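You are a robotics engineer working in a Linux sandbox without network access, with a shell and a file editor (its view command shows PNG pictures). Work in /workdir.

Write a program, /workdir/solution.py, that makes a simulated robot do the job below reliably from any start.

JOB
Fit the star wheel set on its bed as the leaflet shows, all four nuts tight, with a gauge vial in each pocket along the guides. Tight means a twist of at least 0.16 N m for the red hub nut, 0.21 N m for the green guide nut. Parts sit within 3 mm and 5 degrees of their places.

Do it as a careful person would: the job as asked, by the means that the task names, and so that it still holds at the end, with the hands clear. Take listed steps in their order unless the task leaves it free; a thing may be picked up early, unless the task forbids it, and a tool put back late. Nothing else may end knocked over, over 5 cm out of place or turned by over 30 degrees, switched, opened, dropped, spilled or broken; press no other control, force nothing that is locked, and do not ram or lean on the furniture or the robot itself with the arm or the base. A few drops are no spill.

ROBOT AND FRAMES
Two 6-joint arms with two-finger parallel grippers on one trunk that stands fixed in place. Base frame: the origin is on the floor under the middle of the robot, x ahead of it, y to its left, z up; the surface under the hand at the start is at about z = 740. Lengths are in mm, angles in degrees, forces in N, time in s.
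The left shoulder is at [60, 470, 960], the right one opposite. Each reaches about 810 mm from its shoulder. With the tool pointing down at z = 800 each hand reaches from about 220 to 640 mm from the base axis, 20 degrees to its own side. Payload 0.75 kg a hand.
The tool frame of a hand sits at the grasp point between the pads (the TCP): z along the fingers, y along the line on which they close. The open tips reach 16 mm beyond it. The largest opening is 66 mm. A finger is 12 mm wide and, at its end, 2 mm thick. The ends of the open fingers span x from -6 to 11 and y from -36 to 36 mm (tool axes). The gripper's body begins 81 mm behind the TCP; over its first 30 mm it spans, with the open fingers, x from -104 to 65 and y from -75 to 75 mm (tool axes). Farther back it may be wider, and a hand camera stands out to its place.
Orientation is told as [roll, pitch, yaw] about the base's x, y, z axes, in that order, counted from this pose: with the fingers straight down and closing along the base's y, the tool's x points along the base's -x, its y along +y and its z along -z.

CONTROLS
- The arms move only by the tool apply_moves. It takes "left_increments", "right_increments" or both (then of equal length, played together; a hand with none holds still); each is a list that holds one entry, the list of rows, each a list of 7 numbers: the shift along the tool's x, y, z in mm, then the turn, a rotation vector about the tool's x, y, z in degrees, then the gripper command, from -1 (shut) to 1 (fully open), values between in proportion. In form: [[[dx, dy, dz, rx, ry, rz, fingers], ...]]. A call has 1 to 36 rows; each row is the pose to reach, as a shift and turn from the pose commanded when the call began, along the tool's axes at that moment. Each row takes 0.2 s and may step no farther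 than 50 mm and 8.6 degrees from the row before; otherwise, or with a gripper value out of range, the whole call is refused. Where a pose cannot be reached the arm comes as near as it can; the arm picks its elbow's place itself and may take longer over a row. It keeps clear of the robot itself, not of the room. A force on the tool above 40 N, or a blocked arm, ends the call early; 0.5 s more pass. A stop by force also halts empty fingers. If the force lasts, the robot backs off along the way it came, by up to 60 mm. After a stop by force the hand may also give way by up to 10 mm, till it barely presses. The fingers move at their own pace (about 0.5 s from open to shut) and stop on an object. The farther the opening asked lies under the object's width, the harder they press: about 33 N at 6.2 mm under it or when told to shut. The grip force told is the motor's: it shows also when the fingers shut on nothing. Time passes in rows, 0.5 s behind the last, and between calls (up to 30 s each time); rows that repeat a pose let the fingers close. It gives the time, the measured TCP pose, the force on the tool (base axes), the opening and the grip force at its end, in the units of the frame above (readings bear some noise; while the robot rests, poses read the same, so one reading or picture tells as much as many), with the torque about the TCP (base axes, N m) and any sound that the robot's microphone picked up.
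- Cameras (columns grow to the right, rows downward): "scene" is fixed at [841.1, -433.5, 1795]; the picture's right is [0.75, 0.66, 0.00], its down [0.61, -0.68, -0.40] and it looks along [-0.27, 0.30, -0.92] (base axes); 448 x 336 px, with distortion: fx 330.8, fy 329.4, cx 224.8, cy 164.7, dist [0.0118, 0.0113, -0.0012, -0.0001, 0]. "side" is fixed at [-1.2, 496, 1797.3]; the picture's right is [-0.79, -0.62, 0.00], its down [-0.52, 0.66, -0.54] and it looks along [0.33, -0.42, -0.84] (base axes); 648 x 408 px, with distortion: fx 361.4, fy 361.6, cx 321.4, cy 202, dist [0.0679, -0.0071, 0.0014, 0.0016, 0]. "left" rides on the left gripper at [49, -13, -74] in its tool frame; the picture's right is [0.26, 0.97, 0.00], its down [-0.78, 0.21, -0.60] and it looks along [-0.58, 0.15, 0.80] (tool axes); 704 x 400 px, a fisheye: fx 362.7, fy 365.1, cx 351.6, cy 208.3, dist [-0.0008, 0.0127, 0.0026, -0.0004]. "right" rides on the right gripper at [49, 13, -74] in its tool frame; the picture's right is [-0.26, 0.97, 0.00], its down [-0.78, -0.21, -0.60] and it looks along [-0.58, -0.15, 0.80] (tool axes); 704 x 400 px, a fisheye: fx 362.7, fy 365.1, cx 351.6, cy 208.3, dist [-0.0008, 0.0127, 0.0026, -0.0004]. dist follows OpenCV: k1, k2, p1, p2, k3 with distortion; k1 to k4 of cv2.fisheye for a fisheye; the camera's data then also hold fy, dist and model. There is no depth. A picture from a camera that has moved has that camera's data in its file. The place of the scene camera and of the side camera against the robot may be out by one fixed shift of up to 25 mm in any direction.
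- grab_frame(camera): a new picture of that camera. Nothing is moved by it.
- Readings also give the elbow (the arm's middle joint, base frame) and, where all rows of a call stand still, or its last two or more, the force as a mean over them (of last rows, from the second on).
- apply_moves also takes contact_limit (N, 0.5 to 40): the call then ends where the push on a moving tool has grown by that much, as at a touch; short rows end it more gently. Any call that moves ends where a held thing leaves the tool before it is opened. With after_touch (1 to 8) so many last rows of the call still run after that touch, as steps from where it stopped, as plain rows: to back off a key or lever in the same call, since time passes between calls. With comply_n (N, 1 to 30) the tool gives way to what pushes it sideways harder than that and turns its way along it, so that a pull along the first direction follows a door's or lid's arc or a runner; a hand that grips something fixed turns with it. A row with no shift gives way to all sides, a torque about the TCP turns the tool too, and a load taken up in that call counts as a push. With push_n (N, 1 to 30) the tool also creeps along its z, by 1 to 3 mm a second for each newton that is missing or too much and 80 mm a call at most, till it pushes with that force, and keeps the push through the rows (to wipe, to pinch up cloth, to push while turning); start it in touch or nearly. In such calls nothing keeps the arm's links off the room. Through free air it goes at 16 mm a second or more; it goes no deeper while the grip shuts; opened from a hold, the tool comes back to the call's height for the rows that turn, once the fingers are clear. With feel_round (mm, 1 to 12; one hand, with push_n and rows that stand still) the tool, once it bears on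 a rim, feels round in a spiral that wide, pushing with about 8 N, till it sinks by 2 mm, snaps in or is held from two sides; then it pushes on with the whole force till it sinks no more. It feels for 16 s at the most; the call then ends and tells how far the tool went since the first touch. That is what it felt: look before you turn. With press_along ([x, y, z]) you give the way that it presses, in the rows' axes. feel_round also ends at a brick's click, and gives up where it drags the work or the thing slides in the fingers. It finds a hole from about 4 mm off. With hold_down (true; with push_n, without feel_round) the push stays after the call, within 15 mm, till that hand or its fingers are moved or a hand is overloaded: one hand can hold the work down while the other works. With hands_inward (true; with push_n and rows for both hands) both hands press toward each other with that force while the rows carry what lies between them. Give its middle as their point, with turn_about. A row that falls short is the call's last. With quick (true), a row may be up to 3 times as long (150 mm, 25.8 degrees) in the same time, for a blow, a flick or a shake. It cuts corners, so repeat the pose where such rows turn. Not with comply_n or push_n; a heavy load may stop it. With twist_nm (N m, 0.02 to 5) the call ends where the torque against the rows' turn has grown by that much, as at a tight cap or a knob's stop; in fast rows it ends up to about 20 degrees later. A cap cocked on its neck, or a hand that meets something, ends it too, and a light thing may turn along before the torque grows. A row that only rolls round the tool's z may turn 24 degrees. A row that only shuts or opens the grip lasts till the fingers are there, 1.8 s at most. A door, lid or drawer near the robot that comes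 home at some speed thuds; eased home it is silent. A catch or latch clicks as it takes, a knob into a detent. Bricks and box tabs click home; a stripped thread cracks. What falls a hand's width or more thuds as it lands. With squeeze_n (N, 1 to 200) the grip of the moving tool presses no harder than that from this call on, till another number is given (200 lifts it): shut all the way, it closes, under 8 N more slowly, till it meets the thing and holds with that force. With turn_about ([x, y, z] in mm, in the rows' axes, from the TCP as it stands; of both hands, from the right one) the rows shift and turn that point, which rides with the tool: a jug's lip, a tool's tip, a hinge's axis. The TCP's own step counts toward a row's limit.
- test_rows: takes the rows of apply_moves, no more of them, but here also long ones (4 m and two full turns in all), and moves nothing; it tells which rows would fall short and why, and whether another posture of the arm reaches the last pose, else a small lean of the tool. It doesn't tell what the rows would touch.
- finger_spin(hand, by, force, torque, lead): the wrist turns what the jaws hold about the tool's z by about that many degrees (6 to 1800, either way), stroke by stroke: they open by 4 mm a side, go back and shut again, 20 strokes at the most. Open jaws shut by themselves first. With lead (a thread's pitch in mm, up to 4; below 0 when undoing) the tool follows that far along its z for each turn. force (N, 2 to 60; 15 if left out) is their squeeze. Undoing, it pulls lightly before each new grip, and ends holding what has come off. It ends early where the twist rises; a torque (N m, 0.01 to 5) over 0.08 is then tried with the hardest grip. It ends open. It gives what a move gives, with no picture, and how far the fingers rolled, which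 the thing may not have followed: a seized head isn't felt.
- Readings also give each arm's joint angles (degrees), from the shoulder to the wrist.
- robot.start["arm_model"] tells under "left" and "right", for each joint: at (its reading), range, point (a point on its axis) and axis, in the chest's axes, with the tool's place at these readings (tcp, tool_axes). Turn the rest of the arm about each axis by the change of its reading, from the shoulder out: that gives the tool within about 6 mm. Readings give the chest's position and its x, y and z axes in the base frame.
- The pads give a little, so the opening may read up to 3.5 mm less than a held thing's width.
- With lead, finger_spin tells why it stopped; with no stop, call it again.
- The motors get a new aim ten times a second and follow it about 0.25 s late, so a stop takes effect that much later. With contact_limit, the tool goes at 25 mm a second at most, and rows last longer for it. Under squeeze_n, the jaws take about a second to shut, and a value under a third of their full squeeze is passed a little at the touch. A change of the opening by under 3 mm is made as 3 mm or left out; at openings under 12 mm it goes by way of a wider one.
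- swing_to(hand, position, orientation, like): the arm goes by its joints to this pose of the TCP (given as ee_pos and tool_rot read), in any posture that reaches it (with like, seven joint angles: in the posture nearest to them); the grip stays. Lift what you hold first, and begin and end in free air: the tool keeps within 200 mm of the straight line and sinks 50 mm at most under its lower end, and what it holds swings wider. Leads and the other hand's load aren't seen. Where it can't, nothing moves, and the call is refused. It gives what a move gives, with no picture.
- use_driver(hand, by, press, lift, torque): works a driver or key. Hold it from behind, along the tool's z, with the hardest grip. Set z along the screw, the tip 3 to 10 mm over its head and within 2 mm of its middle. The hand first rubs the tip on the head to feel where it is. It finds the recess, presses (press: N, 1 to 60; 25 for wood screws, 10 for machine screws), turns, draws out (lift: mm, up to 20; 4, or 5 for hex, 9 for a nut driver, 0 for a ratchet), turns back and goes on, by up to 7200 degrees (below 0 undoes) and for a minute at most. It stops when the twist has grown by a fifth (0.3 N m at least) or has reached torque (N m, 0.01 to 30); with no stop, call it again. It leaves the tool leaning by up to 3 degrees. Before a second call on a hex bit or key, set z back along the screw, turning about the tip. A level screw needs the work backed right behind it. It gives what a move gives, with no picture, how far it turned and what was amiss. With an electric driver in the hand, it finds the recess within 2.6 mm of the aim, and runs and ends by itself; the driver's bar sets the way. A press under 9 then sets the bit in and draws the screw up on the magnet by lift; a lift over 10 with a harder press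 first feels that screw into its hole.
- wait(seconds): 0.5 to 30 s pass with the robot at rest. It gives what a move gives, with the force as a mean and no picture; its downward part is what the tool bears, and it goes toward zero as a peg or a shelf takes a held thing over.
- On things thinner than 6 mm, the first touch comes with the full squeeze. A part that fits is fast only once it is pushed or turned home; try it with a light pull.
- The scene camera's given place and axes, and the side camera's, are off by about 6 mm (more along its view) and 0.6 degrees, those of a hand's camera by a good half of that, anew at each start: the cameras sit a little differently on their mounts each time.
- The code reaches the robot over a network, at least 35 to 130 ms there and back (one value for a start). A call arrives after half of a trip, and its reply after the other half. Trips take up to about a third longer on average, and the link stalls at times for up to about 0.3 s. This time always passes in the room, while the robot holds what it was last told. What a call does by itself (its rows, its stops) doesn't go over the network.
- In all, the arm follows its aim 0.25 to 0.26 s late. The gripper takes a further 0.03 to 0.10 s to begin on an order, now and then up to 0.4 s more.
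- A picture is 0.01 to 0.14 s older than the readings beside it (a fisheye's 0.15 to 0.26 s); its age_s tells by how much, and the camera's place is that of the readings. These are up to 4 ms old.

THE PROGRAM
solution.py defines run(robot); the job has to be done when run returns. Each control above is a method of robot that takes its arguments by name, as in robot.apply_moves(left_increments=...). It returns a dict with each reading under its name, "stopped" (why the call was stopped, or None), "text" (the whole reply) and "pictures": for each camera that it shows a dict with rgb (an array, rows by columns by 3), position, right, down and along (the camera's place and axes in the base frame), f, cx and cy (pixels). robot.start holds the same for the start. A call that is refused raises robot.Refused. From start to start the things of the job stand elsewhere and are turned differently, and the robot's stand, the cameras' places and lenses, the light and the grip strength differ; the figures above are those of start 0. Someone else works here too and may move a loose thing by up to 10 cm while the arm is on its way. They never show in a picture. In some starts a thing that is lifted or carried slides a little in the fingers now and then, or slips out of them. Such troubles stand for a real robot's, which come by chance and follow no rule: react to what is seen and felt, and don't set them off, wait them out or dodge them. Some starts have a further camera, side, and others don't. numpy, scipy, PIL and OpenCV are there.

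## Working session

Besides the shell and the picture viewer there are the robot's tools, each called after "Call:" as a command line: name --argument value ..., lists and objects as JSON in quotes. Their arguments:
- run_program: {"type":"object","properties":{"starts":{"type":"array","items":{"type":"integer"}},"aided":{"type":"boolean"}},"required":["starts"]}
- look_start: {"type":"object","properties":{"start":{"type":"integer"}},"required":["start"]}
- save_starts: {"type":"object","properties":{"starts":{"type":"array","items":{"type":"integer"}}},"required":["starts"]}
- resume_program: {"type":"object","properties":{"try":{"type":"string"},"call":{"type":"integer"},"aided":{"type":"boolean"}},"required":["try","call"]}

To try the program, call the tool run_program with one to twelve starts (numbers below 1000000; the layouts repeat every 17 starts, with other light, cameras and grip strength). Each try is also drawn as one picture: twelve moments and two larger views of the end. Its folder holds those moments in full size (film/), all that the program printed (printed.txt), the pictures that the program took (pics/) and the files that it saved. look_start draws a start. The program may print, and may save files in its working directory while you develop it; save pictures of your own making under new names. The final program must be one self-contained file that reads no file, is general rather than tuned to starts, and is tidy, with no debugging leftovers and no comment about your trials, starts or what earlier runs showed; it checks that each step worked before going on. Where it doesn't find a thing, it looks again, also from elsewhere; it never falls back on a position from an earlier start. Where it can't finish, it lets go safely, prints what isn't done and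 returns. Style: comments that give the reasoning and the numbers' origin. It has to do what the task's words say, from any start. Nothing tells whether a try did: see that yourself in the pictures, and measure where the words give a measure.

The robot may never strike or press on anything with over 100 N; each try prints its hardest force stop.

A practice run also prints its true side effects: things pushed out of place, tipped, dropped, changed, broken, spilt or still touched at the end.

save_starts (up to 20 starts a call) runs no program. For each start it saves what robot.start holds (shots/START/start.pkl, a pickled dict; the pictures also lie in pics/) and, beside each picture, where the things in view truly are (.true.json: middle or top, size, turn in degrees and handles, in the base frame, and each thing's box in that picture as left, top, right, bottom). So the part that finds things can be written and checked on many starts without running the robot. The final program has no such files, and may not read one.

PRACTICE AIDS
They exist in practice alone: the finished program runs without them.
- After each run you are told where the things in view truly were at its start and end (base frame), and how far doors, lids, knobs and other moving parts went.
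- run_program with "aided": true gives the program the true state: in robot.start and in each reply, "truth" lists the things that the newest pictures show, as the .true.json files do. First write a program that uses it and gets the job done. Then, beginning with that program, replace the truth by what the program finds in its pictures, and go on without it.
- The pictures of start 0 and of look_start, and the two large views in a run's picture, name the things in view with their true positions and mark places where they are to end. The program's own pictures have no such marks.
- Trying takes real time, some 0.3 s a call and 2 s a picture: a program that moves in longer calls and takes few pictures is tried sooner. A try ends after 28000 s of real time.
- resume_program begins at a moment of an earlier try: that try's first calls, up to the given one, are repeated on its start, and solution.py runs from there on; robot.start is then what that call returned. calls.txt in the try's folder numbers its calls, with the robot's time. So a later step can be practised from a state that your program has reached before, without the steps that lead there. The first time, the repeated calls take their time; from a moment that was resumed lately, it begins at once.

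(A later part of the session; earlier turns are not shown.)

```bash
cd /workdir; sed -n 335,470p runs/054_start146/out.txt | cut -c1-170; sed -n 715,724p runs/054_start146/calls.txt | cut -c1-400
```

```text
  INSPECT [-0.2 -0.0 0.8 0.0 -0.1]
  SEATED t872 the middle green nut ([701.0, 30.0, 816.0], [803.0, 829.0], -93.0, 0)
checkpoint on8 628
TIGHT n630 green nut left stance (-3, 62) [-34.5 67.8 41.1 2.3 9.3 -1.7] (803.0, -93.0)
  L1 n633 t878 (803.0, -93.0) h 7.6 ye 1 [-39.1 -0.3 40.9] 
  L0 n636 t881 (803.0, -93.0) h 7.6 ye 4 [-17.3 0.3 0.2] 
  L0 n641 t894 (803.0, -129.0) h 7.5 ye -2 [-18.1 -0.3 -0.9] 
  L0 n646 t908 (803.0, 161.0) h 7.3 ye -3 [-15.3 -0.0 5.9] greenN 0.57 n270 x9 [-0.1 0.2 -0.1 -0.1 0.1 23.1]
  L0 n651 t923 (803.0, 48.0) h 7.0 ye -16 [-16.7 -0.8 3.9] 
  L0 n656 t935 (802.0, -87.0) h 6.5 ye 4 [-16.7 -1.0 2.9] 
  L0 n661 t946 (802.0, 97.0) h 6.0 ye 0 [-14.1 -0.6 9.7] 
  L0 n666 t958 (801.0, -85.0) h 5.2 ye 2 [-17.4 0.3 2.2] 
  L0 n671 t970 (800.0, 92.0) h 4.6 ye 5 [-17.8 -0.2 2.6] greenN 0.57 n270 x3 [-0.1 -0.0 -0.6 -0.0 0.0 12.2]
  L0 n676 t982 (800.0, -88.0) h 4.0 ye 5 [-17.1 -1.8 2.8] 
  L0 n681 t994 (799.0, 95.0) h 3.4 ye 3 [-17.3 -0.7 0.9] greenN 0.59 n273 x4 [-0.3 -0.4 -0.5 -0.0 0.0 16.0]
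  L0 n686 t1005 (799.0, -83.0) h 2.9 ye -4 [-17.8 -0.8 0.6] 
  L0 n691 t1017 (798.0, 93.0) h 2.2 ye -0 [-15.2 -0.2 3.6] 
  L0 n696 t1029 (797.0, -88.0) h 1.2 ye 0 [-17.3 -1.3 0.9] 
  L0 n701 t1040 (797.0, 93.0) h 0.6 ye -2 [-17.1 -0.9 1.6] 
  L0 n706 t1051 (796.0, -77.0) h 0.1 ye -5 [-18.9 -0.1 -1.8] 
  L0 n711 t1063 (796.0, -95.0) h 0.2 ye 5 [-18.1 -0.7 0.4] 
TIGHT n712 green nut left stance (1, 61) [-34.5 70.1 37.1 1.4 12.1 -0.9] (796.0, -95.0)
  L1 n715 t1068 (796.0, -95.0) h 0.3 ye -1 [-41.1 -1.4 40.6] 
TIGHT n716 green nut left stance (1, 60) [-34.5 70.2 36.3 1.1 13.6 -0.5] (796.0, -95.0)
TIGHT n717 green nut left stance (-7, 55) [-34.5 69.1 35.3 0.8 20.7 -0.1] (796.0, -95.0)
  EMB [-7.2 -0.2 -0.6] a7 ph-8 y-95 w34.8 f-8 q69.5,23,20
     shut [-7.8 -0.0 -0.7] a7 ph-13 y-100 w19.6 f-22 q69.5,23,21
  STOP 722 stopped in row 14 (left hand): the force on the tool passed its limit at 64 N (the readings are from after the stop); the commanded pose is now the measured on
TROUBLE 722 the left arm was stopped: stopped in row 14 (left hand): the force on the tool passed its limit at 64 N (the readings are from after the stop); the commanded 
     sound 0.0
  L1 n728 t1089 (796.0, -74.0) h 0.3 ye 0 [-39.1 0.2 41.8] 
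TIGHT n729 green nut left stance (1, 60) [-34.5 70.2 36.4 1.7 13.5 -1.1] (796.0, -74.0)
  EMB [0.9 0.0 1.4] a2 ph18 y-74 w34.1 f-7 q70.2,12,14
     sound 0.5
  L1 n738 t1106 (796.0, -87.0) h 0.4 ye -1 [-38.3 0.0 43.1] 
TIGHT n739 green nut left stance (1, 60) [-34.5 70.0 36.8 0.9 13.3 -0.2] (796.0, -87.0)
  EMB [1.1 0.3 1.4] a2 ph5 y-87 w34.8 f-9 q70.2,11,14
     sound 0.5
  L1 n748 t1123 (796.0, -99.0) h 0.4 ye 2 [-39.7 -0.6 42.5] 
TIGHT n749 green nut left stance (1, 60) [-34.5 69.9 36.8 0.9 13.4 -0.2] (796.0, -99.0)
TIGHT n750 green nut left stance (-7, 54) [-34.5 69.5 33.9 0.6 22.7 0.1] (796.0, -99.0)
  EMB [-7.8 0.2 -1.6] a9 ph-14 y-99 w35.0 f2 q69.8,29,22
  STOP 754 stopped in row 15 (left hand): the force on the tool passed its limit at 60 N (the readings are from after the stop); the commanded pose is now the measured on
TROUBLE 754 the left arm was stopped: stopped in row 15 (left hand): the force on the tool passed its limit at 60 N (the readings are from after the stop); the commanded 
     sound 0.0
  L1 n760 t1143 (796.0, -67.0) h 0.4 ye -0 [-39.0 -0.9 41.7] 
TIGHT n761 green nut left stance (1, 60) [-34.5 70.2 36.3 1.7 13.5 -1.0] (796.0, -67.0)
TIGHT n762 green nut left stance (-2, 57) [-34.5 70.3 34.3 1.2 18.5 -0.6] (796.0, -67.0)
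  EMB [-2.0 -0.1 1.3] a4 ph24 y-67 w34.1 f-8 q70.3,13,19
     sound 0.5
  L1 n771 t1161 (796.0, -82.0) h 0.5 ye 0 [-39.0 0.0 42.7] 
TIGHT n772 green nut left stance (1, 60) [-34.5 70.1 36.6 1.4 13.4 -0.8] (796.0, -82.0)
  EMB [1.4 1.5 -0.5] a3 ph9 y-82 w34.1 f5 q70.0,18,10
     sound 0.5
  L1 n782 t1179 (796.0, -91.0) h 0.5 ye -1 [-39.2 0.6 42.8] 
TIGHT n783 green nut left stance (1, 60) [-34.5 70.0 36.8 1.0 13.3 -0.3] (796.0, -91.0)
  EMB [0.3 -0.8 0.9] a2 ph1 y-91 w34.3 f-7 q69.9,14,13
     sound 0.5
  L1 n792 t1196 (796.0, -100.0) h 0.5 ye -0 [-39.3 -0.8 42.3] 
TIGHT n793 green nut left stance (1, 60) [-34.5 70.0 36.7 0.9 13.4 -0.2] (796.0, -100.0)
TIGHT n794 green nut left stance (-7, 54) [-34.5 69.6 33.8 0.6 22.7 0.1] (796.0, -100.0)
  EMB [-6.9 -2.0 -1.1] a9 ph-15 y-100 w34.8 f-8 q70.0,30,21
  STOP 801 stopped in row 16 (left hand): the force on the tool passed its limit at 62 N (the readings are from after the stop); the commanded pose is now the measured on
TROUBLE 801 the left arm was stopped: stopped in row 16 (left hand): the force on the tool passed its limit at 62 N (the readings are from after the stop); the commanded 
     sound 0.0
  L1 n807 t1219 (796.0, -72.0) h 0.5 ye -2 [-40.7 -0.3 42.6] 
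TIGHT n808 green nut left stance (1, 60) [-34.5 70.3 36.2 1.7 13.6 -1.1] (796.0, -72.0)
  EMB [0.6 -0.2 0.5] a2 ph20 y-72 w34.1 f-8 q70.2,13,14
     sound 0.5
  L1 n817 t1235 (796.0, -84.0) h 0.5 ye -0 [-40.9 -0.6 40.7] 
TIGHT n818 green nut left stance (1, 60) [-34.5 70.1 36.4 1.1 13.5 -0.4] (796.0, -84.0)
  EMB [1.6 -0.7 0.6] a2 ph8 y-84 w34.1 f-7 q70.4,13,14
     sound 0.5
  L1 n827 t1251 (796.0, -95.0) h 0.5 ye -0 [-39.9 -0.4 42.0] 
TIGHT n828 green nut left stance (1, 60) [-34.5 70.0 36.7 0.8 13.4 -0.1] (796.0, -95.0)
TIGHT n829 green nut left stance (-7, 54) [-34.5 69.5 33.8 0.5 22.7 0.1] (796.0, -95.0)
  EMB [-7.7 -0.3 -1.4] a9 ph-10 y-95 w34.3 f-6 q69.9,30,22
  STOP 836 stopped in row 5 (left hand): the force on the tool passed its limit at 58 N (the readings are from after the stop); the commanded pose is now the measured one
TROUBLE 836 the left arm was stopped: stopped in row 5 (left hand): the force on the tool passed its limit at 58 N (the readings are from after the stop); the commanded p
     sound 0
  L1 n842 t1273 (796.0, -96.0) h 0.5 ye 0 [-40.3 -0.1 41.1] 
TIGHT n843 green nut left stance (1, 60) [-34.5 70.3 36.2 1.8 13.6 -1.2] (796.0, -96.0)
TIGHT n844 green nut left stance (-7, 55) [-34.5 69.2 35.2 1.2 20.7 -0.7] (796.0, -96.0)
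  EMB [-6.7 -0.1 -1.3] a7 ph-9 y-96 w33.9 f2 q69.1,29,18
     sound 0.0
  L1 n854 t1293 (796.0, -115.0) h 0.5 ye 2 [-40.6 -1.3 42.1] 
TIGHT n855 green nut left stance (1, 60) [-34.5 70.2 36.4 1.5 13.5 -0.9] (796.0, -115.0)
TIGHT n856 green nut left stance (-4, 56) [-34.5 69.9 34.5 1.0 19.7 -0.5] (796.0, -115.0)
  EMB [-3.5 0.7 0.9] a5 ph-26 y-115 w34.8 f-5 q70.0,18,19
  STOP 860 stopped in row 14 (left hand): the force on the tool passed its limit at 57 N (the readings are from after the stop); the commanded pose is now the measured on
TROUBLE 860 the left arm was stopped: stopped in row 14 (left hand): the force on the tool passed its limit at 57 N (the readings are from after the stop); the commanded 
     sound 0.25
  L1 n866 t1312 (796.0, -121.0) h 0.5 ye -1 [-39.8 -0.7 43.0] 
TIGHT n867 green nut left stance (1, 60) [-34.5 70.2 36.3 1.5 13.5 -0.9] (796.0, -121.0)
TIGHT n868 green nut left stance (-2, 57) [-34.5 70.2 34.3 1.1 18.5 -0.5] (796.0, -121.0)
  EMB [-1.9 0.0 0.4] a3 ph30 y-121 w34.1 f-6 q70.3,13,18
  STOP 872 stopped in row 9 (left hand): the force on the tool passed its limit at 52 N (the readings are from after the stop); the commanded pose is now the measured one
TROUBLE 872 the left arm was stopped: stopped in row 9 (left hand): the force on the tool passed its limit at 52 N (the readings are from after the stop); the commanded p
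     sound 0.0
  L1 n878 t1329 (796.0, -121.0) h 0.5 ye -2 [-40.4 -0.3 40.8] 
TIGHT n879 green nut left stance (1, 60) [-34.5 70.2 36.2 1.5 13.6 -0.9] (796.0, -121.0)
TIGHT n880 green nut left stance (-2, 58) [-34.5 69.8 35.8 1.3 16.4 -0.7] (796.0, -121.0)
  EMB [-1.7 -0.1 0.9] a2 ph-29 y-121 w34.8 f-9 q69.8,10,16
  STOP 884 stopped in row 11 (left hand): the force on the tool passed its limit at 54 N (the readings are from after the stop); the commanded pose is now the measured on
TROUBLE 884 the left arm was stopped: stopped in row 11 (left hand): the force on the tool passed its limit at 54 N (the readings are from after the stop); the commanded 
     sound 0.0
  L1 n890 t1347 (796.0, -123.0) h 0.5 ye -0 [-39.9 0.2 42.1] 
TIGHT n891 green nut left stance (1, 60) [-34.5 70.0 36.7 1.2 13.4 -0.6] (796.0, -123.0)
TIGHT n892 green nut left stance (-2, 57) [-34.5 70.1 34.7 0.9 18.3 -0.3] (796.0, -123.0)
  EMB [-1.9 -0.1 -0.5] a3 ph28 y-123 w34.8 f-10 q70.3,14,18
     sound 0.25
  L1 n904 t1368 (796.0, -123.0) h 0.5 ye -0 [-39.8 -0.7 42.3] 
TIGHT n905 green nut left stance (1, 60) [-34.5 70.2 36.4 1.5 13.4 -0.9] (796.0, -123.0)
TIGHT n906 green nut left stance (-2, 57) [-34.5 70.2 34.5 1.1 18.4 -0.5] (796.0, -123.0)
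  EMB [-2.4 0.1 0.3] a3 ph28 y-123 w34.8 f-8 q70.1,13,18
     sound 0.25
  L1 n915 t1387 (796.0, -124.0) h 0.5 ye 0 [-41.0 -1.1 41.8] 
TIGHT n916 green nut left stance (1, 60) [-34.5 70.2 36.3 1.5 13.5 -0.9] (796.0, -124.0)
TIGHT n917 green nut left stance (-2, 57) [-34.5 70.2 34.3 1.1 18.5 -0.5] (796.0, -124.0)
  EMB [-1.9 0.5 0.4] a4 ph27 y-124 w33.9 f-8 q70.3,13,18
     sound 0.25
  L1 n926 t1405 (796.0, -124.0) h 0.5 ye 0 [-39.4 0.1 42.2] 
TIGHT n927 green nut left stance (1, 60) [-34.5 70.0 36.6 1.3 13.3 -0.7] (796.0, -124.0)
TIGHT n928 green nut left stance (-2, 57) [-34.5 70.1 34.7 1.0 18.3 -0.3] (796.0, -124.0)
  EMB [-1.8 -1.7 0.2] a4 ph26 y-124 w34.3 f-7 q70.4,13,18
  STOP 934 stopped in row 12 (left hand): the force on the tool passed its limit at 52 N (the readings are from after the stop); the commanded pose is now the measured on
TROUBLE 934 the left arm was stopped: stopped in row 12 (left hand): the force on the tool passed its limit at 52 N (the readings are from after the stop); the commanded 
     sound 0.25
  L1 n940 t1426 (796.0, -124.0) h 0.5 ye -0 [-40.2 -0.7 41.4] 
  TIGHTENED t1426 green nut short of stop -31
checkpoint s9 941
   look 945 bed 0.69 n245 x1 [0.7 -1.0 0.2 -0.1 -0.0 0.0] | greenN 0.85 n174 x0 [-0.7 -0.2 2.0 -0.0 -0.0 1.1] | greenN 0.84 n175 x5 [-0.8 0.1 2.2 -0.0 -0.0 -17.3] | green
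TAKE n945 t1432 green nut cost 0.4 p0.1 l T0 g26 (486,254) L26 a18 h0 c0.3 q[31, 111, 37, 17] -> l T0 g26 (617,119) L26 a-1 h0 c0.0 q[54, 52, 0, 49]
   look 950 greenN 0.83 n247 x0 [-0.6 0.1 1.3 -0.0 -0.1 0.0]
   look 953 greenN 0.76 n311 x0 [-0.6 0.1 1.0 -0.1 -0.0 0.1]
   look 961 greenN* 0.77 n338 x0 [-0.3 -0.3 0.5 -0.2 0.2 -0.8]
715 1068.3 s grab_frame
716 1069.7 s apply_moves
717 1070.9 s apply_moves
718 1074.1 s apply_moves
719 1076.0 s apply_moves
720 1076.8 s apply_moves
721 1077.9 s apply_moves
722 1081.5 s apply_moves
723 1082.3 s swing_to
724 1083.4 s apply_moves
```

```bash
cd /workdir; for s in 138 148; do echo == $s; awk '/SEATED.*middle green nut/{p=1} p{print} /TIGHTENED/{if(p)exit}' runs/054_start$s/out.txt | grep -v "^TIGHT n\|L0\|TROUBLE" | cut -c1-150 | sed 's/stopped in row/row/; s/(left hand): the force on the tool passed its limit//; s/(the readings.*//' ; done
```

```text
== 138
  SEATED t1767 the middle green nut ([702.0, 30.0, 816.0], [803.0, 829.0], 23.0, 0)
checkpoint on8 1270
  L1 n1275 t1773 (803.0, 23.0) h 7.9 ye 2 [-38.5 -0.4 42.0] 
  L1 n1357 t1978 (796.0, 18.0) h 0.3 ye 2 [-41.8 -1.7 40.4] 
  EMB [-6.7 -0.9 -1.2] a10 ph-18 y18 w34.9 f2 q68.5,30,20
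     shut [-6.7 1.2 -1.8] a11 ph-18 y18 w20.2 f-10 q68.5,31,20
     end [-7.5 -1.9 -2.6] a-12 ph-10 y4 w19.1 f-25 q68.5,-39,20
     sound 0.0
  L1 n1368 t1999 (796.0, 4.0) h 0.3 ye -0 [-39.8 -1.2 41.5] 
  EMB [-2.5 -0.5 3.9] a11 ph27 y4 w34.2 f-5 q69.2,33,20
     sound 0
  L1 n1380 t2016 (796.0, 4.0) h 0.3 ye 2 [-39.9 1.0 41.9] 
  EMB [-4.5 -0.4 0.1] a11 ph27 y4 w34.2 f-10 q69.2,32,20
     shut [-4.5 1.8 0.4] a12 ph27 y4 w22.7 f-14 q69.2,33,21
     end [-6.8 -1.9 -1.2] a-11 ph-11 y3 w20.2 f-28 q69.1,-34,22
     sound 0.25
  L1 n1393 t2037 (796.0, 3.0) h 0.3 ye -1 [-40.4 -1.5 41.5] 
  EMB [-2.8 -1.0 -0.4] a12 ph26 y3 w34.2 f0 q69.5,38,19
     shut [-2.3 1.7 -0.7] a12 ph25 y3 w24.5 f-9 q69.5,39,19
  STOP 1402 row 10  at 40 N 
     sound 0.25
  L1 n1408 t2059 (796.0, 3.0) h 0.4 ye -1 [-39.3 -3.3 41.7] 
  EMB [-3.2 -1.3 -0.2] a11 ph26 y3 w33.8 f-6 q69.4,37,19
     sound 0.25
  L1 n1421 t2082 (796.0, 2.0) h 0.4 ye 2 [-39.7 -0.5 41.6] 
  EMB [-4.0 -1.4 0.9] a11 ph25 y2 w34.6 f-7 q69.3,33,20
  STOP 1429 row 10  at 40 N 
     sound 0.25
  L1 n1435 t2103 (796.0, 2.0) h 0.4 ye -1 [-40.1 -1.4 41.9] 
  EMB [-3.6 -1.1 1.3] a12 ph25 y2 w34.6 f-11 q69.3,37,20
  STOP 1443 row 9  at 40 N 
     sound 0.25
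  L1 n1449 t2123 (796.0, 2.0) h 0.4 ye 0 [-39.8 -1.7 42.6] 
  TIGHTENED t2123 green nut short of stop -21
== 148
  SEATED t709 the middle green nut ([702.0, 30.0, 816.0], [803.0, 829.0], -35.0, 0)
checkpoint on8 545
  L1 n550 t715 (803.0, -35.0) h 7.5 ye 1 [-39.1 0.9 46.2] 
  L1 n627 t907 (796.0, -42.0) h 0.1 ye 1 [-39.8 -0.6 43.5] 
  EMB [-6.2 0.6 -0.3] a11 ph-19 y-42 w34.6 f-0 q69.0,30,21
     shut [-6.6 -0.0 -0.8] a11 ph-20 y-43 w19.8 f-15 q69.1,30,21
     end [-7.4 -1.1 -1.5] a-13 ph-12 y-59 w18.6 f-28 q68.9,-45,21
     sound 0.0
  L1 n639 t929 (796.0, -59.0) h 0.2 ye -0 [-39.6 -1.5 43.2] 
  EMB [-2.6 1.3 0.9] a10 ph25 y-59 w35.0 f-9 q70.1,27,22
     shut [-3.0 -0.1 1.1] a10 ph25 y-59 w24.3 f-14 q70.2,26,22
  STOP 648 row 13  at 52 N 
     sound 0.25
  L1 n654 t950 (796.0, -60.0) h 0.2 ye -0 [-39.5 1.0 43.0] 
  EMB [-1.6 -0.6 1.1] a8 ph26 y-60 w34.2 f-4 q70.0,20,20
  STOP 660 row 14  at 53 N 
     sound 0.25
  L1 n666 t969 (796.0, -63.0) h 0.2 ye 0 [-39.4 -0.2 43.5] 
  EMB [-2.5 -1.1 -0.9] a10 ph21 y-63 w33.8 f-5 q70.2,30,21
  STOP 675 row 16  at 53 N 
     sound 0.25
  L1 n681 t992 (796.0, -64.0) h 0.3 ye -0 [-39.6 0.3 43.5] greenN 0.53 n250 x2 [0.2 -1.0 0.7 -0.1 0.0 6.5]
  EMB [-1.8 -0.4 -0.1] a8 ph22 y-64 w34.6 f-8 q70.2,20,21
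  STOP 687 row 14  at 52 N 
     sound 0.25
  L1 n693 t1010 (796.0, -64.0) h 0.3 ye -1 [-38.3 -0.9 43.9] 
  EMB [-2.0 -0.0 1.1] a8 ph22 y-64 w34.6 f-6 q69.8,21,20
  STOP 699 row 14  at 53 N 
     sound 0.25
  L1 n705 t1030 (796.0, -65.0) h 0.3 ye 0 [-39.9 -0.5 43.5] greenN 0.57 n247 x5 [0.0 -0.5 0.4 -0.1 -0.0 16.7]
  EMB [-1.7 -0.2 -0.1] a8 ph21 y-65 w34.6 f-8 q70.1,20,20
  STOP 711 row 12  at 48 N 
     sound 0.25
  L1 n717 t1048 (796.0, -65.0) h 0.3 ye 0 [-39.8 -0.7 42.8] 
  TIGHTENED t1048 green nut short of stop -30
```

```bash
cd /workdir; cat src/10_geometry.py src/20_shapes.py src/30_vision.py
```

```text
# ---------------------------------------------------------------------------------------------
# Frames.  A pose is a 4 x 4 matrix, lengths are in mm and angles in degrees.
# ---------------------------------------------------------------------------------------------

X, Y, Z = np.eye(3)
TOOL_DOWN = np.diag([-1.0, 1.0, -1.0])  # the tool's axes at roll = pitch = yaw = 0


def turn(vector):
    return Rotation.from_rotvec(vector, degrees=True).as_matrix()


def turn_of(matrix):
    return Rotation.from_matrix(matrix).as_rotvec(degrees=True)


def about(axis, angle):
    """The turn about the x (0), y (1) or z (2) axis."""
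    c, s = math.cos(math.radians(angle)), math.sin(math.radians(angle))
    i, j = (axis + 1) % 3, (axis + 2) % 3
    matrix = np.eye(3)
    matrix[i, i], matrix[i, j], matrix[j, i], matrix[j, j] = c, -s, s, c
    return matrix


def pose(place=(0, 0, 0), axes=None):
    frame = np.eye(4)
    frame[:3, 3] = place
    if axes is not None:
        frame[:3, :3] = axes
    return frame


def upright(x, y, z, yaw=0.0):
    return pose((x, y, z), about(2, yaw))


def inverse(frame):
    return pose(-frame[:3, :3].T @ frame[:3, 3], frame[:3, :3].T)


def moved(frame, points):
    return np.asarray(points, float) @ frame[:3, :3].T + frame[:3, 3]


def shifted(frames, by):
    """Poses moved along the outer frame's axes."""
    frames = np.array(frames)
    frames[..., :3, 3] += by
    return frames


def between(first, last, share):
    way = gap(last, first) * share
    return pose(first[:3, 3] + way[:3], turn(way[3:]) @ first[:3, :3])


def nudge(six):
    """The pose of a shift (first three numbers) and a rotation vector (last three)."""
    return pose(six[:3], turn(six[3:]))


def gap(goal, now):
    """The shift and the turn, in the outer frame's axes, that lead from one pose to another."""
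    return np.r_[goal[:3, 3] - now[:3, 3], turn_of(goal[:3, :3] @ now[:3, :3].T)]


def leverage(frame):
    """How small shifts and turns in a pose's own axes shift and turn the outer frame (6 x 6)."""
    axes, arm = frame[:3, :3], frame[:3, 3]
    return np.block([[axes, np.radians(np.cross(arm, axes.T)).T], [0 * axes, axes]])


def yaw_of(frame):
    return math.degrees(math.atan2(frame[1, 0] - frame[0, 1], frame[0, 0] + frame[1, 1]))


def tilt_of(frame):
    return math.degrees(math.acos(np.clip(frame[2, 2], -1, 1)))


def bearing(vector):
    return math.degrees(math.atan2(vector[1], vector[0]))


def heading(angle):
    return about(2, angle)[:, 0]


def wrap(angle, period=360.0):
    return (angle + period / 2) % period - period / 2


def unit(vectors):
    return vectors / (np.linalg.norm(vectors, axis=-1, keepdims=True) + 1e-12)


def length(vector):
    return float(np.linalg.norm(vector))


# ---------------------------------------------------------------------------------------------
# Solids: their edges as a camera sees them, and what they hide.
# ---------------------------------------------------------------------------------------------

def arc(radius, start=0.0, end=360.0, middle=(0, 0), count=48):
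    angles = np.radians(np.linspace(start, end, count, endpoint=abs(end - start) < 360))
    return np.c_[np.cos(angles), np.sin(angles)] * radius + middle


def box(x0, x1, y0, y1):
    return np.array([(x0, y0), (x1, y0), (x1, y1), (x0, y1)], float)


def level(outline, z):
    return np.c_[outline, np.full(len(outline), z)]


def wall(rings, spacing):
    """Samples of the edges of a wall through rising rings: point, step, both faces' normals."""
    rings = np.array(rings)
    ahead = np.roll(rings, -1, 1)
    faces = unit(np.cross(ahead[:-1] + ahead[1:] - rings[:-1] - rings[1:], rings[1:] + ahead[1:] - rings[:-1] - ahead[:-1]))
    cap = np.tile(Z, (1, rings.shape[1], 1))
    capped = np.concatenate([-cap, faces, cap])
    around = np.concatenate([rings, ahead - rings, capped[:-1], capped[1:]], 2).reshape(-1, 12)
    upward = np.concatenate([rings[:-1], rings[1:] - rings[:-1], np.roll(faces, 1, 1), faces], 2).reshape(-1, 12)
    edges = np.vstack([around, upward])
    counts = np.ceil(np.linalg.norm(edges[:, 3:6], axis=1) / spacing).astype(int)
    samples = np.repeat(edges, counts, 0)
    samples[:, 3:6] /= np.repeat(counts, counts)[:, None]
    samples[:, :3] += samples[:, 3:6] * (np.concatenate([np.arange(n) for n in counts]) + 0.5)[:, None]
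    return samples


class Solid:
    """An anticlockwise outline, scaled along z by a profile of (scale, z), with upright holes."""

    CELL = 0.25  # of the raster that tells how far a point lies from the outline
    RIM = 40  # that raster's border, in cells

    def __init__(self, outline, profile, holes=(), at=(0, 0), spacing=1.0):
        self.at = np.array([*at, 0.0])
        self.scales, self.heights = np.array(profile, float).T
        self.size = self.scales.max()
        walls = [wall([level(outline * scale, z) for scale, z in profile], spacing)]
        walls += [wall([level(hole[::-1], z) for z in self.heights[[0, -1]]], spacing) for hole in holes]
        self.edges = np.vstack(walls)
        self.edges[:, :3] += self.at
        self.low = np.r_[outline.min(0) * self.size, self.heights[0]]
        self.high = np.r_[outline.max(0) * self.size, self.heights[-1]]
        self.corner = self.low[:2] - self.RIM * self.CELL
        cells = ((self.high[:2] - self.low[:2]) / self.CELL).astype(int) + 2 * self.RIM
        mask = np.zeros(cells[::-1], np.uint8)
        for k, line in enumerate([outline * self.size, *holes]):
            cv2.fillPoly(mask, [np.round((line - self.corner) / self.CELL * 16).astype(np.int32)], int(k == 0), shift=4)
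        self.field = self.CELL * (cv2.distanceTransform(1 - mask, cv2.DIST_L2, 5) - cv2.distanceTransform(mask, cv2.DIST_L2, 5))

    def distance(self, points):
        """About how far points lie outside the solid (below 0: inside)."""
        points = points - self.at
        scale = np.interp(points[..., 2], self.heights, self.scales) / self.size
        cell = (points[..., :2] / scale[..., None] - self.corner) / self.CELL
        kept = np.clip(cell, 0, np.array(self.field.shape[::-1]) - 1)
        index = (kept + 0.5).astype(int)
        aside = scale * (self.field[index[..., 1], index[..., 0]] + self.CELL * np.linalg.norm(cell - kept, axis=-1))
        above = np.maximum(self.heights[0] - points[..., 2], points[..., 2] - self.heights[-1])
        return np.where((aside > 0) & (above > 0), np.hypot(aside, above), np.maximum(aside, above))

    def hides(self, eye, points):
        """Whether the solid lies between the eye and each point."""
        way = eye - points
        safe = np.where(np.abs(way) < 1e-9, 1e-9, way)
        ends = np.stack([(self.low + self.at - points) / safe, (self.high + self.at - points) / safe])
        enter, leave = np.maximum(ends.min(0).max(1), 0), np.minimum(ends.max(0).min(1), 1)
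        hidden = enter < leave
        if hidden.any():
            steps = np.linspace(enter[hidden], leave[hidden], 20, axis=1)[..., None]
            hidden[hidden] = (self.distance(points[hidden, None] + way[hidden, None] * steps) < -0.5).any(1)
        return hidden


def lathe(profile, bore=None, at=(0, 0)):
    """A turned solid from (radius, z) pairs."""
    return Solid(arc(1.0), profile, [arc(bore, count=32)] if bore else [], at)


class Shape:
    """A rigid thing made of solids, its origin in the middle of its underside."""

    SHARP = math.cos(math.radians(50))  # flatter creases show too faintly to be relied on

    def __init__(self, *solids):
        self.solids = solids
        self.edges = np.vstack([solid.edges for solid in solids])
        self.sharp = (self.edges[:, 6:9] * self.edges[:, 9:12]).sum(1) < self.SHARP

    def contours(self, eye):
        """Points and steps of the outlines and creases that face the eye."""
        sight = eye - self.edges[:, :3]
        first, second = (self.edges[:, 6:9] * sight).sum(1) > 0, (self.edges[:, 9:12] * sight).sum(1) > 0
        return self.edges[(first != second) | (self.sharp & first), :6]

    def hides(self, eye, points):
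        return np.any([solid.hides(eye, points) for solid in self.solids], 0)

    def distance(self, points):
        return np.min([solid.distance(points) for solid in self.solids], 0)


# ---------------------------------------------------------------------------------------------
# Pictures, and fitting known shapes to their edges.
# ---------------------------------------------------------------------------------------------

class View:
    """One picture with its lens.  Points are given in the camera's own frame."""

    BINS = 8  # of the edges' directions

    def __init__(self, picture):
        self.picture, self.rgb = picture, picture["rgb"]
        self.focal = np.array([picture["f"], picture.get("fy", picture["f"])])
        self.centre = np.array([picture["cx"], picture["cy"]])
        self.dist = np.array(picture.get("dist", np.zeros(5)), float)
        self.fisheye = picture.get("model") == "fisheye"
        self.told = pose(picture["position"], Rotation.from_matrix(np.array([picture[k] for k in ("right", "down", "along")]).T).as_matrix())
        self.size = np.array(self.rgb.shape[1::-1])
        self.blind = np.zeros(self.rgb.shape[:2], bool)  # where the hand's own fingers are
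        self.smooth = cv2.GaussianBlur(self.rgb.astype(np.float32), (0, 0), 0.8)

    def pixels(self, points):
        k = self.dist
        if self.fisheye:
            off = np.hypot(points[..., 0], points[..., 1]) + 1e-9
            angle = np.arctan2(off, points[..., 2])
            bent = angle * np.polyval([k[3], k[2], k[1], k[0], 1], np.minimum(angle, 1.4) ** 2)
            return self.centre + self.focal * points[..., :2] * (bent / off)[..., None]
        x, y = (points[..., i] / np.maximum(points[..., 2], 1e-6) for i in (0, 1))
        r2 = x * x + y * y
        gain = np.polyval([k[4], k[1], k[0], 1], np.minimum(r2, 3))
        return self.centre + self.focal * np.stack([x * gain + 2 * k[2] * x * y + k[3] * (r2 + 2 * x * x),
                                                    y * gain + 2 * k[3] * x * y + k[2] * (r2 + 2 * y * y)], -1)

    def rays(self, pixels):
        pixels = np.array(pixels, float).reshape(-1, 1, 2)
        lens = np.array([[self.focal[0], 0, self.centre[0]], [0, self.focal[1], self.centre[1]], [0, 0, 1]])
        flat = (cv2.fisheye if self.fisheye else cv2).undistortPoints(pixels, lens, self.dist)[:, 0]
        return unit(np.c_[flat, np.ones(len(flat))])

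    def open_at(self, pixels, margin=3):
        """Whether pixels lie in the picture and clear of the fingers."""
        inside = ((pixels >= margin) & (pixels < self.size - 1 - margin)).all(-1)
        return inside & ~self.at(self.blind, pixels)

    def at(self, image, pixels):
        index = np.clip(np.round(pixels), 0, self.size - 1).astype(int)
        return image[index[..., 1], index[..., 0]]

    @cached_property
    def whole(self):
        """The same picture with nothing left out."""
        return View(self.picture)

    @cached_property
    def slopes(self):
        return [cv2.Sobel(self.smooth, cv2.CV_32F, dx, 1 - dx, scale=1 / 8) for dx in (1, 0)]

    @cached_property
    def grain(self):
        """The slope that noise alone gives: most of a picture is plain table and wall."""
        return max(0.35, float(np.median(np.sqrt((self.slopes[0] ** 2 + self.slopes[1] ** 2).mean(2))[~self.blind])))

    @cached_property
    def edge_maps(self):
        """For each direction, how near an edge of that direction is, less the clutter around."""
        gx, gy = self.slopes
        xx, yy, xy = (cv2.GaussianBlur(m.mean(2), (0, 0), 0.7) for m in (gx * gx, gy * gy, gx * gy))
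        angle, strength = 0.5 * np.arctan2(2 * xy, xx - yy), np.sqrt(np.hypot(xx - yy, 2 * xy))
        v, u = np.indices(angle.shape, np.float32)
        ridge = (strength > 2 * self.grain) & ~self.blind
        for side in (-1, 1):
            ridge &= strength >= cv2.remap(strength, u + side * np.cos(angle), v + side * np.sin(angle), cv2.INTER_LINEAR)
        maps = []
        for k in range(self.BINS):
            chosen = ridge & (np.abs(wrap(angle - k * np.pi / self.BINS, np.pi)) < np.pi / self.BINS)
            near = np.exp(-cv2.distanceTransform((~chosen).astype(np.uint8), cv2.DIST_L2, 3) ** 2 / (2 * 2.5 ** 2))
            maps.append(near - cv2.blur(near, (25, 25)))
        return np.array(maps)

    def edges_across(self, pixels, normals, reach):
        """Offsets and weights of the edges met along each normal within reach pixels."""
        offsets = np.arange(-reach - 1, reach + 1.1, 0.5)
        spots = (pixels[:, None] + normals[:, None] * offsets[:, None]).astype(np.float32)
        tangents = (normals[:, ::-1] * (-1, 1)).astype(np.float32)[:, None]
        gx, gy = (sum(cv2.remap(slope, spots + side * tangents, None, cv2.INTER_CUBIC, borderMode=cv2.BORDER_REPLICATE)
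                      for side in (-1.5, 0, 1.5)) / 3 for slope in self.slopes)
        nx, ny = normals[:, 0, None, None], normals[:, 1, None, None]
        across, along = np.sqrt(((gx * nx + gy * ny) ** 2).mean(2)), np.sqrt(((gy * nx - gx * ny) ** 2).mean(2))
        before, here, after = across[:, :-2], across[:, 1:-1], across[:, 2:]
        peak = (here > before) & (here >= after) & (along[:, 1:-1] < 0.6 * here) & self.open_at(spots[:, 1:-1], 2)
        place = offsets[1:-1] + 0.25 * (before - after) / np.minimum(before - 2 * here + after, -1e-6) * peak
        # Faint edges count nearly as much as strong ones once they stand out of the grain, but
        # the halo of a strong edge right beside them does not.
        weight = peak * here ** 2 / (here ** 2 + (2.5 * self.grain) ** 2) * np.sqrt(here / (maximum_filter1d(here, 13, axis=1) + 1e-6))
        best = np.argsort(-weight, 1)[:, :6]
        return np.take_along_axis(place, best, 1), np.take_along_axis(weight, best, 1)


Fit = namedtuple("Fit", "pose state information score support")


def sighted(view, shape, frame, blockers=(), most=700):
    """The visible contour of a shape with this pose in the camera: points and steps, in its axes."""
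    found = shape.contours(inverse(frame)[:3, 3])
    points = moved(frame, found[:, :3])
    found = found[view.open_at(view.pixels(points)) & (points[:, 2] > 10)]
    if len(found):
        # One sample in two pixels of contour is all the picture holds.
        ends = [view.pixels(moved(frame, found[:, :3] + k * found[:, 3:])) for k in (0, 1)]
        run = np.cumsum(np.linalg.norm(ends[1] - ends[0], axis=1))
        found = found[np.unique((run / max(2.0, run[-1] / (1.5 * most))).astype(int), return_index=True)[1]]
    for blocker, place in [(shape, frame), *blockers]:
        found = found[~blocker.hides(inverse(place)[:3, 3], moved(inverse(place) @ frame, found[:, :3]))]
    return found[:, :3], found[:, 3:]


def fit(view, shape, guess, root, blockers=()):
    """Fits a shape to the picture's edges; None where too little of it is in view.

    guess is its pose in the camera, and may be off by nudge(root @ state) for a state of six
    standard normal numbers.  The result holds the pose, that state with its information matrix,
    a score, and for each sample of the contour how well it lies on an edge (0 to 1).
    """
    def placed(state):
        return guess @ nudge(root @ state)

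    def linear(state, points, steps):
        pixels = view.pixels(moved(placed(state), points))
        normals = unit(view.pixels(moved(placed(state), points + 0.1 * steps)) - pixels)[:, ::-1] * (-1, 1)
        flow = np.stack([view.pixels(moved(placed(state + 0.01 * e), points)) - pixels for e in np.eye(6)], -1) / 0.01
        return pixels, normals, flow

    def refine(state, contour, widths):
        pixels, normals, flow = linear(state, *contour)
        slope = (flow * normals[..., None]).sum(1)
        offsets, weights = view.edges_across(pixels, normals, math.ceil(2.2 * widths[0]))
        step = np.zeros(6)
        for width in widths:
            for _ in range(4):
                # Each sample is drawn to the edges near it; 0.15 stands for "no edge here".
                pull = weights * np.exp(-0.5 * ((offsets - (slope @ step)[:, None]) / width) ** 2)
                trust = pull.sum(1) / (pull.sum(1) + 0.15)
                target = (pull * offsets).sum(1) / (pull.sum(1) + 1e-9)
                # Neighbouring samples err alike, so each counts for a fifth.
                weighted = slope.T * (0.2 * trust / width ** 2)
                information = weighted @ slope + np.eye(6)
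                step = np.linalg.solve(information, weighted @ target - state)
        support = (weights * np.exp(-0.5 * (offsets - (slope @ step)[:, None]) ** 2)).max(1)
        state = state + step
        return Fit(placed(state), state, information, 0.2 * support.sum() - 0.15 * state @ state, support)

    def best_of(starts, contour):
        return max((refine(refine(state, contour, (4.0, 3.0)).state, contour, (2.5, 1.8, 1.2)) for state in starts), key=lambda f: f.score)

    def voted(state, contour):
        """The states near this one that shift the whole contour onto the most edges."""
        pixels, normals, flow = linear(state, *contour)
        search = int(min(90, 3 * np.linalg.norm(flow.mean(0), 2)))
        if search <= 5:
            return [state]
        grid = np.arange(-search, search + 1, 2)
        shifts = np.stack(np.meshgrid(grid, grid), -1)
        bins = np.round(np.arctan2(normals[:, 1], normals[:, 0]) / np.pi * view.BINS).astype(int) % view.BINS
        spots = np.clip(np.round(pixels).astype(int) + shifts[:, :, None], 0, view.size - 1)
        votes = view.edge_maps[bins, spots[..., 1], spots[..., 0]].sum(-1)
        peaks = np.argwhere(votes == cv2.dilate(votes, np.ones((3, 3))))
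        peaks = peaks[np.argsort(-votes[tuple(peaks.T)])[:3 + search // 30]]
        flow = flow.reshape(-1, 6)
        solve = np.linalg.solve(flow.T @ flow / len(pixels) + 4 * np.eye(6), flow.T / len(pixels))
        return [state] + [state + solve @ np.tile(shifts[tuple(peak)], len(pixels)) for peak in peaks]

    contour = sighted(view, shape, guess, blockers, 300)
    if len(contour[0]) < 15:
        return None
    # Edges draw a contour in from about 4 pixels.  Where the doubt turns or swells it by more,
    # the search begins on both sides as well.
    _, normals, flow = linear(np.zeros(6), *contour)
    _, sizes, ways = np.linalg.svd(((flow - flow.mean(0)) * normals[..., None]).sum(1) / len(flow) ** 0.5, full_matrices=False)
    seeds = [np.zeros(6)] + [side * way for size, way in zip(sizes[:2], ways) if size > 2.5 for side in (-1.3, 1.3)]
    found = best_of([start for seed in seeds for start in voted(seed, contour)], contour)
    # A stretch that has found no edge may lie beside it, if the rest of the contour lets it move:
    # a guide's arcs fit as well when its holes are missed.
    _, normals, flow = linear(found.state, *contour)
    adrift = (flow * normals[..., None]).sum(1)[found.support < 0.3]
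    way = eigh(adrift.T @ adrift, found.information)[1][:, -1]
    pixels = np.abs(adrift @ way).max(initial=0)
    found = best_of([found.state] + [found.state + way * by / pixels for by in (-18, -9, 9, 18) if abs(by) < 10 * pixels], contour)
    for widths in ((2.0, 1.4, 1.0), (1.0, 0.8)):
        contour = sighted(view, shape, found.pose, blockers)
        if len(contour[0]) < 15:
            return None
        found = refine(found.state, contour, widths)
    return found
```

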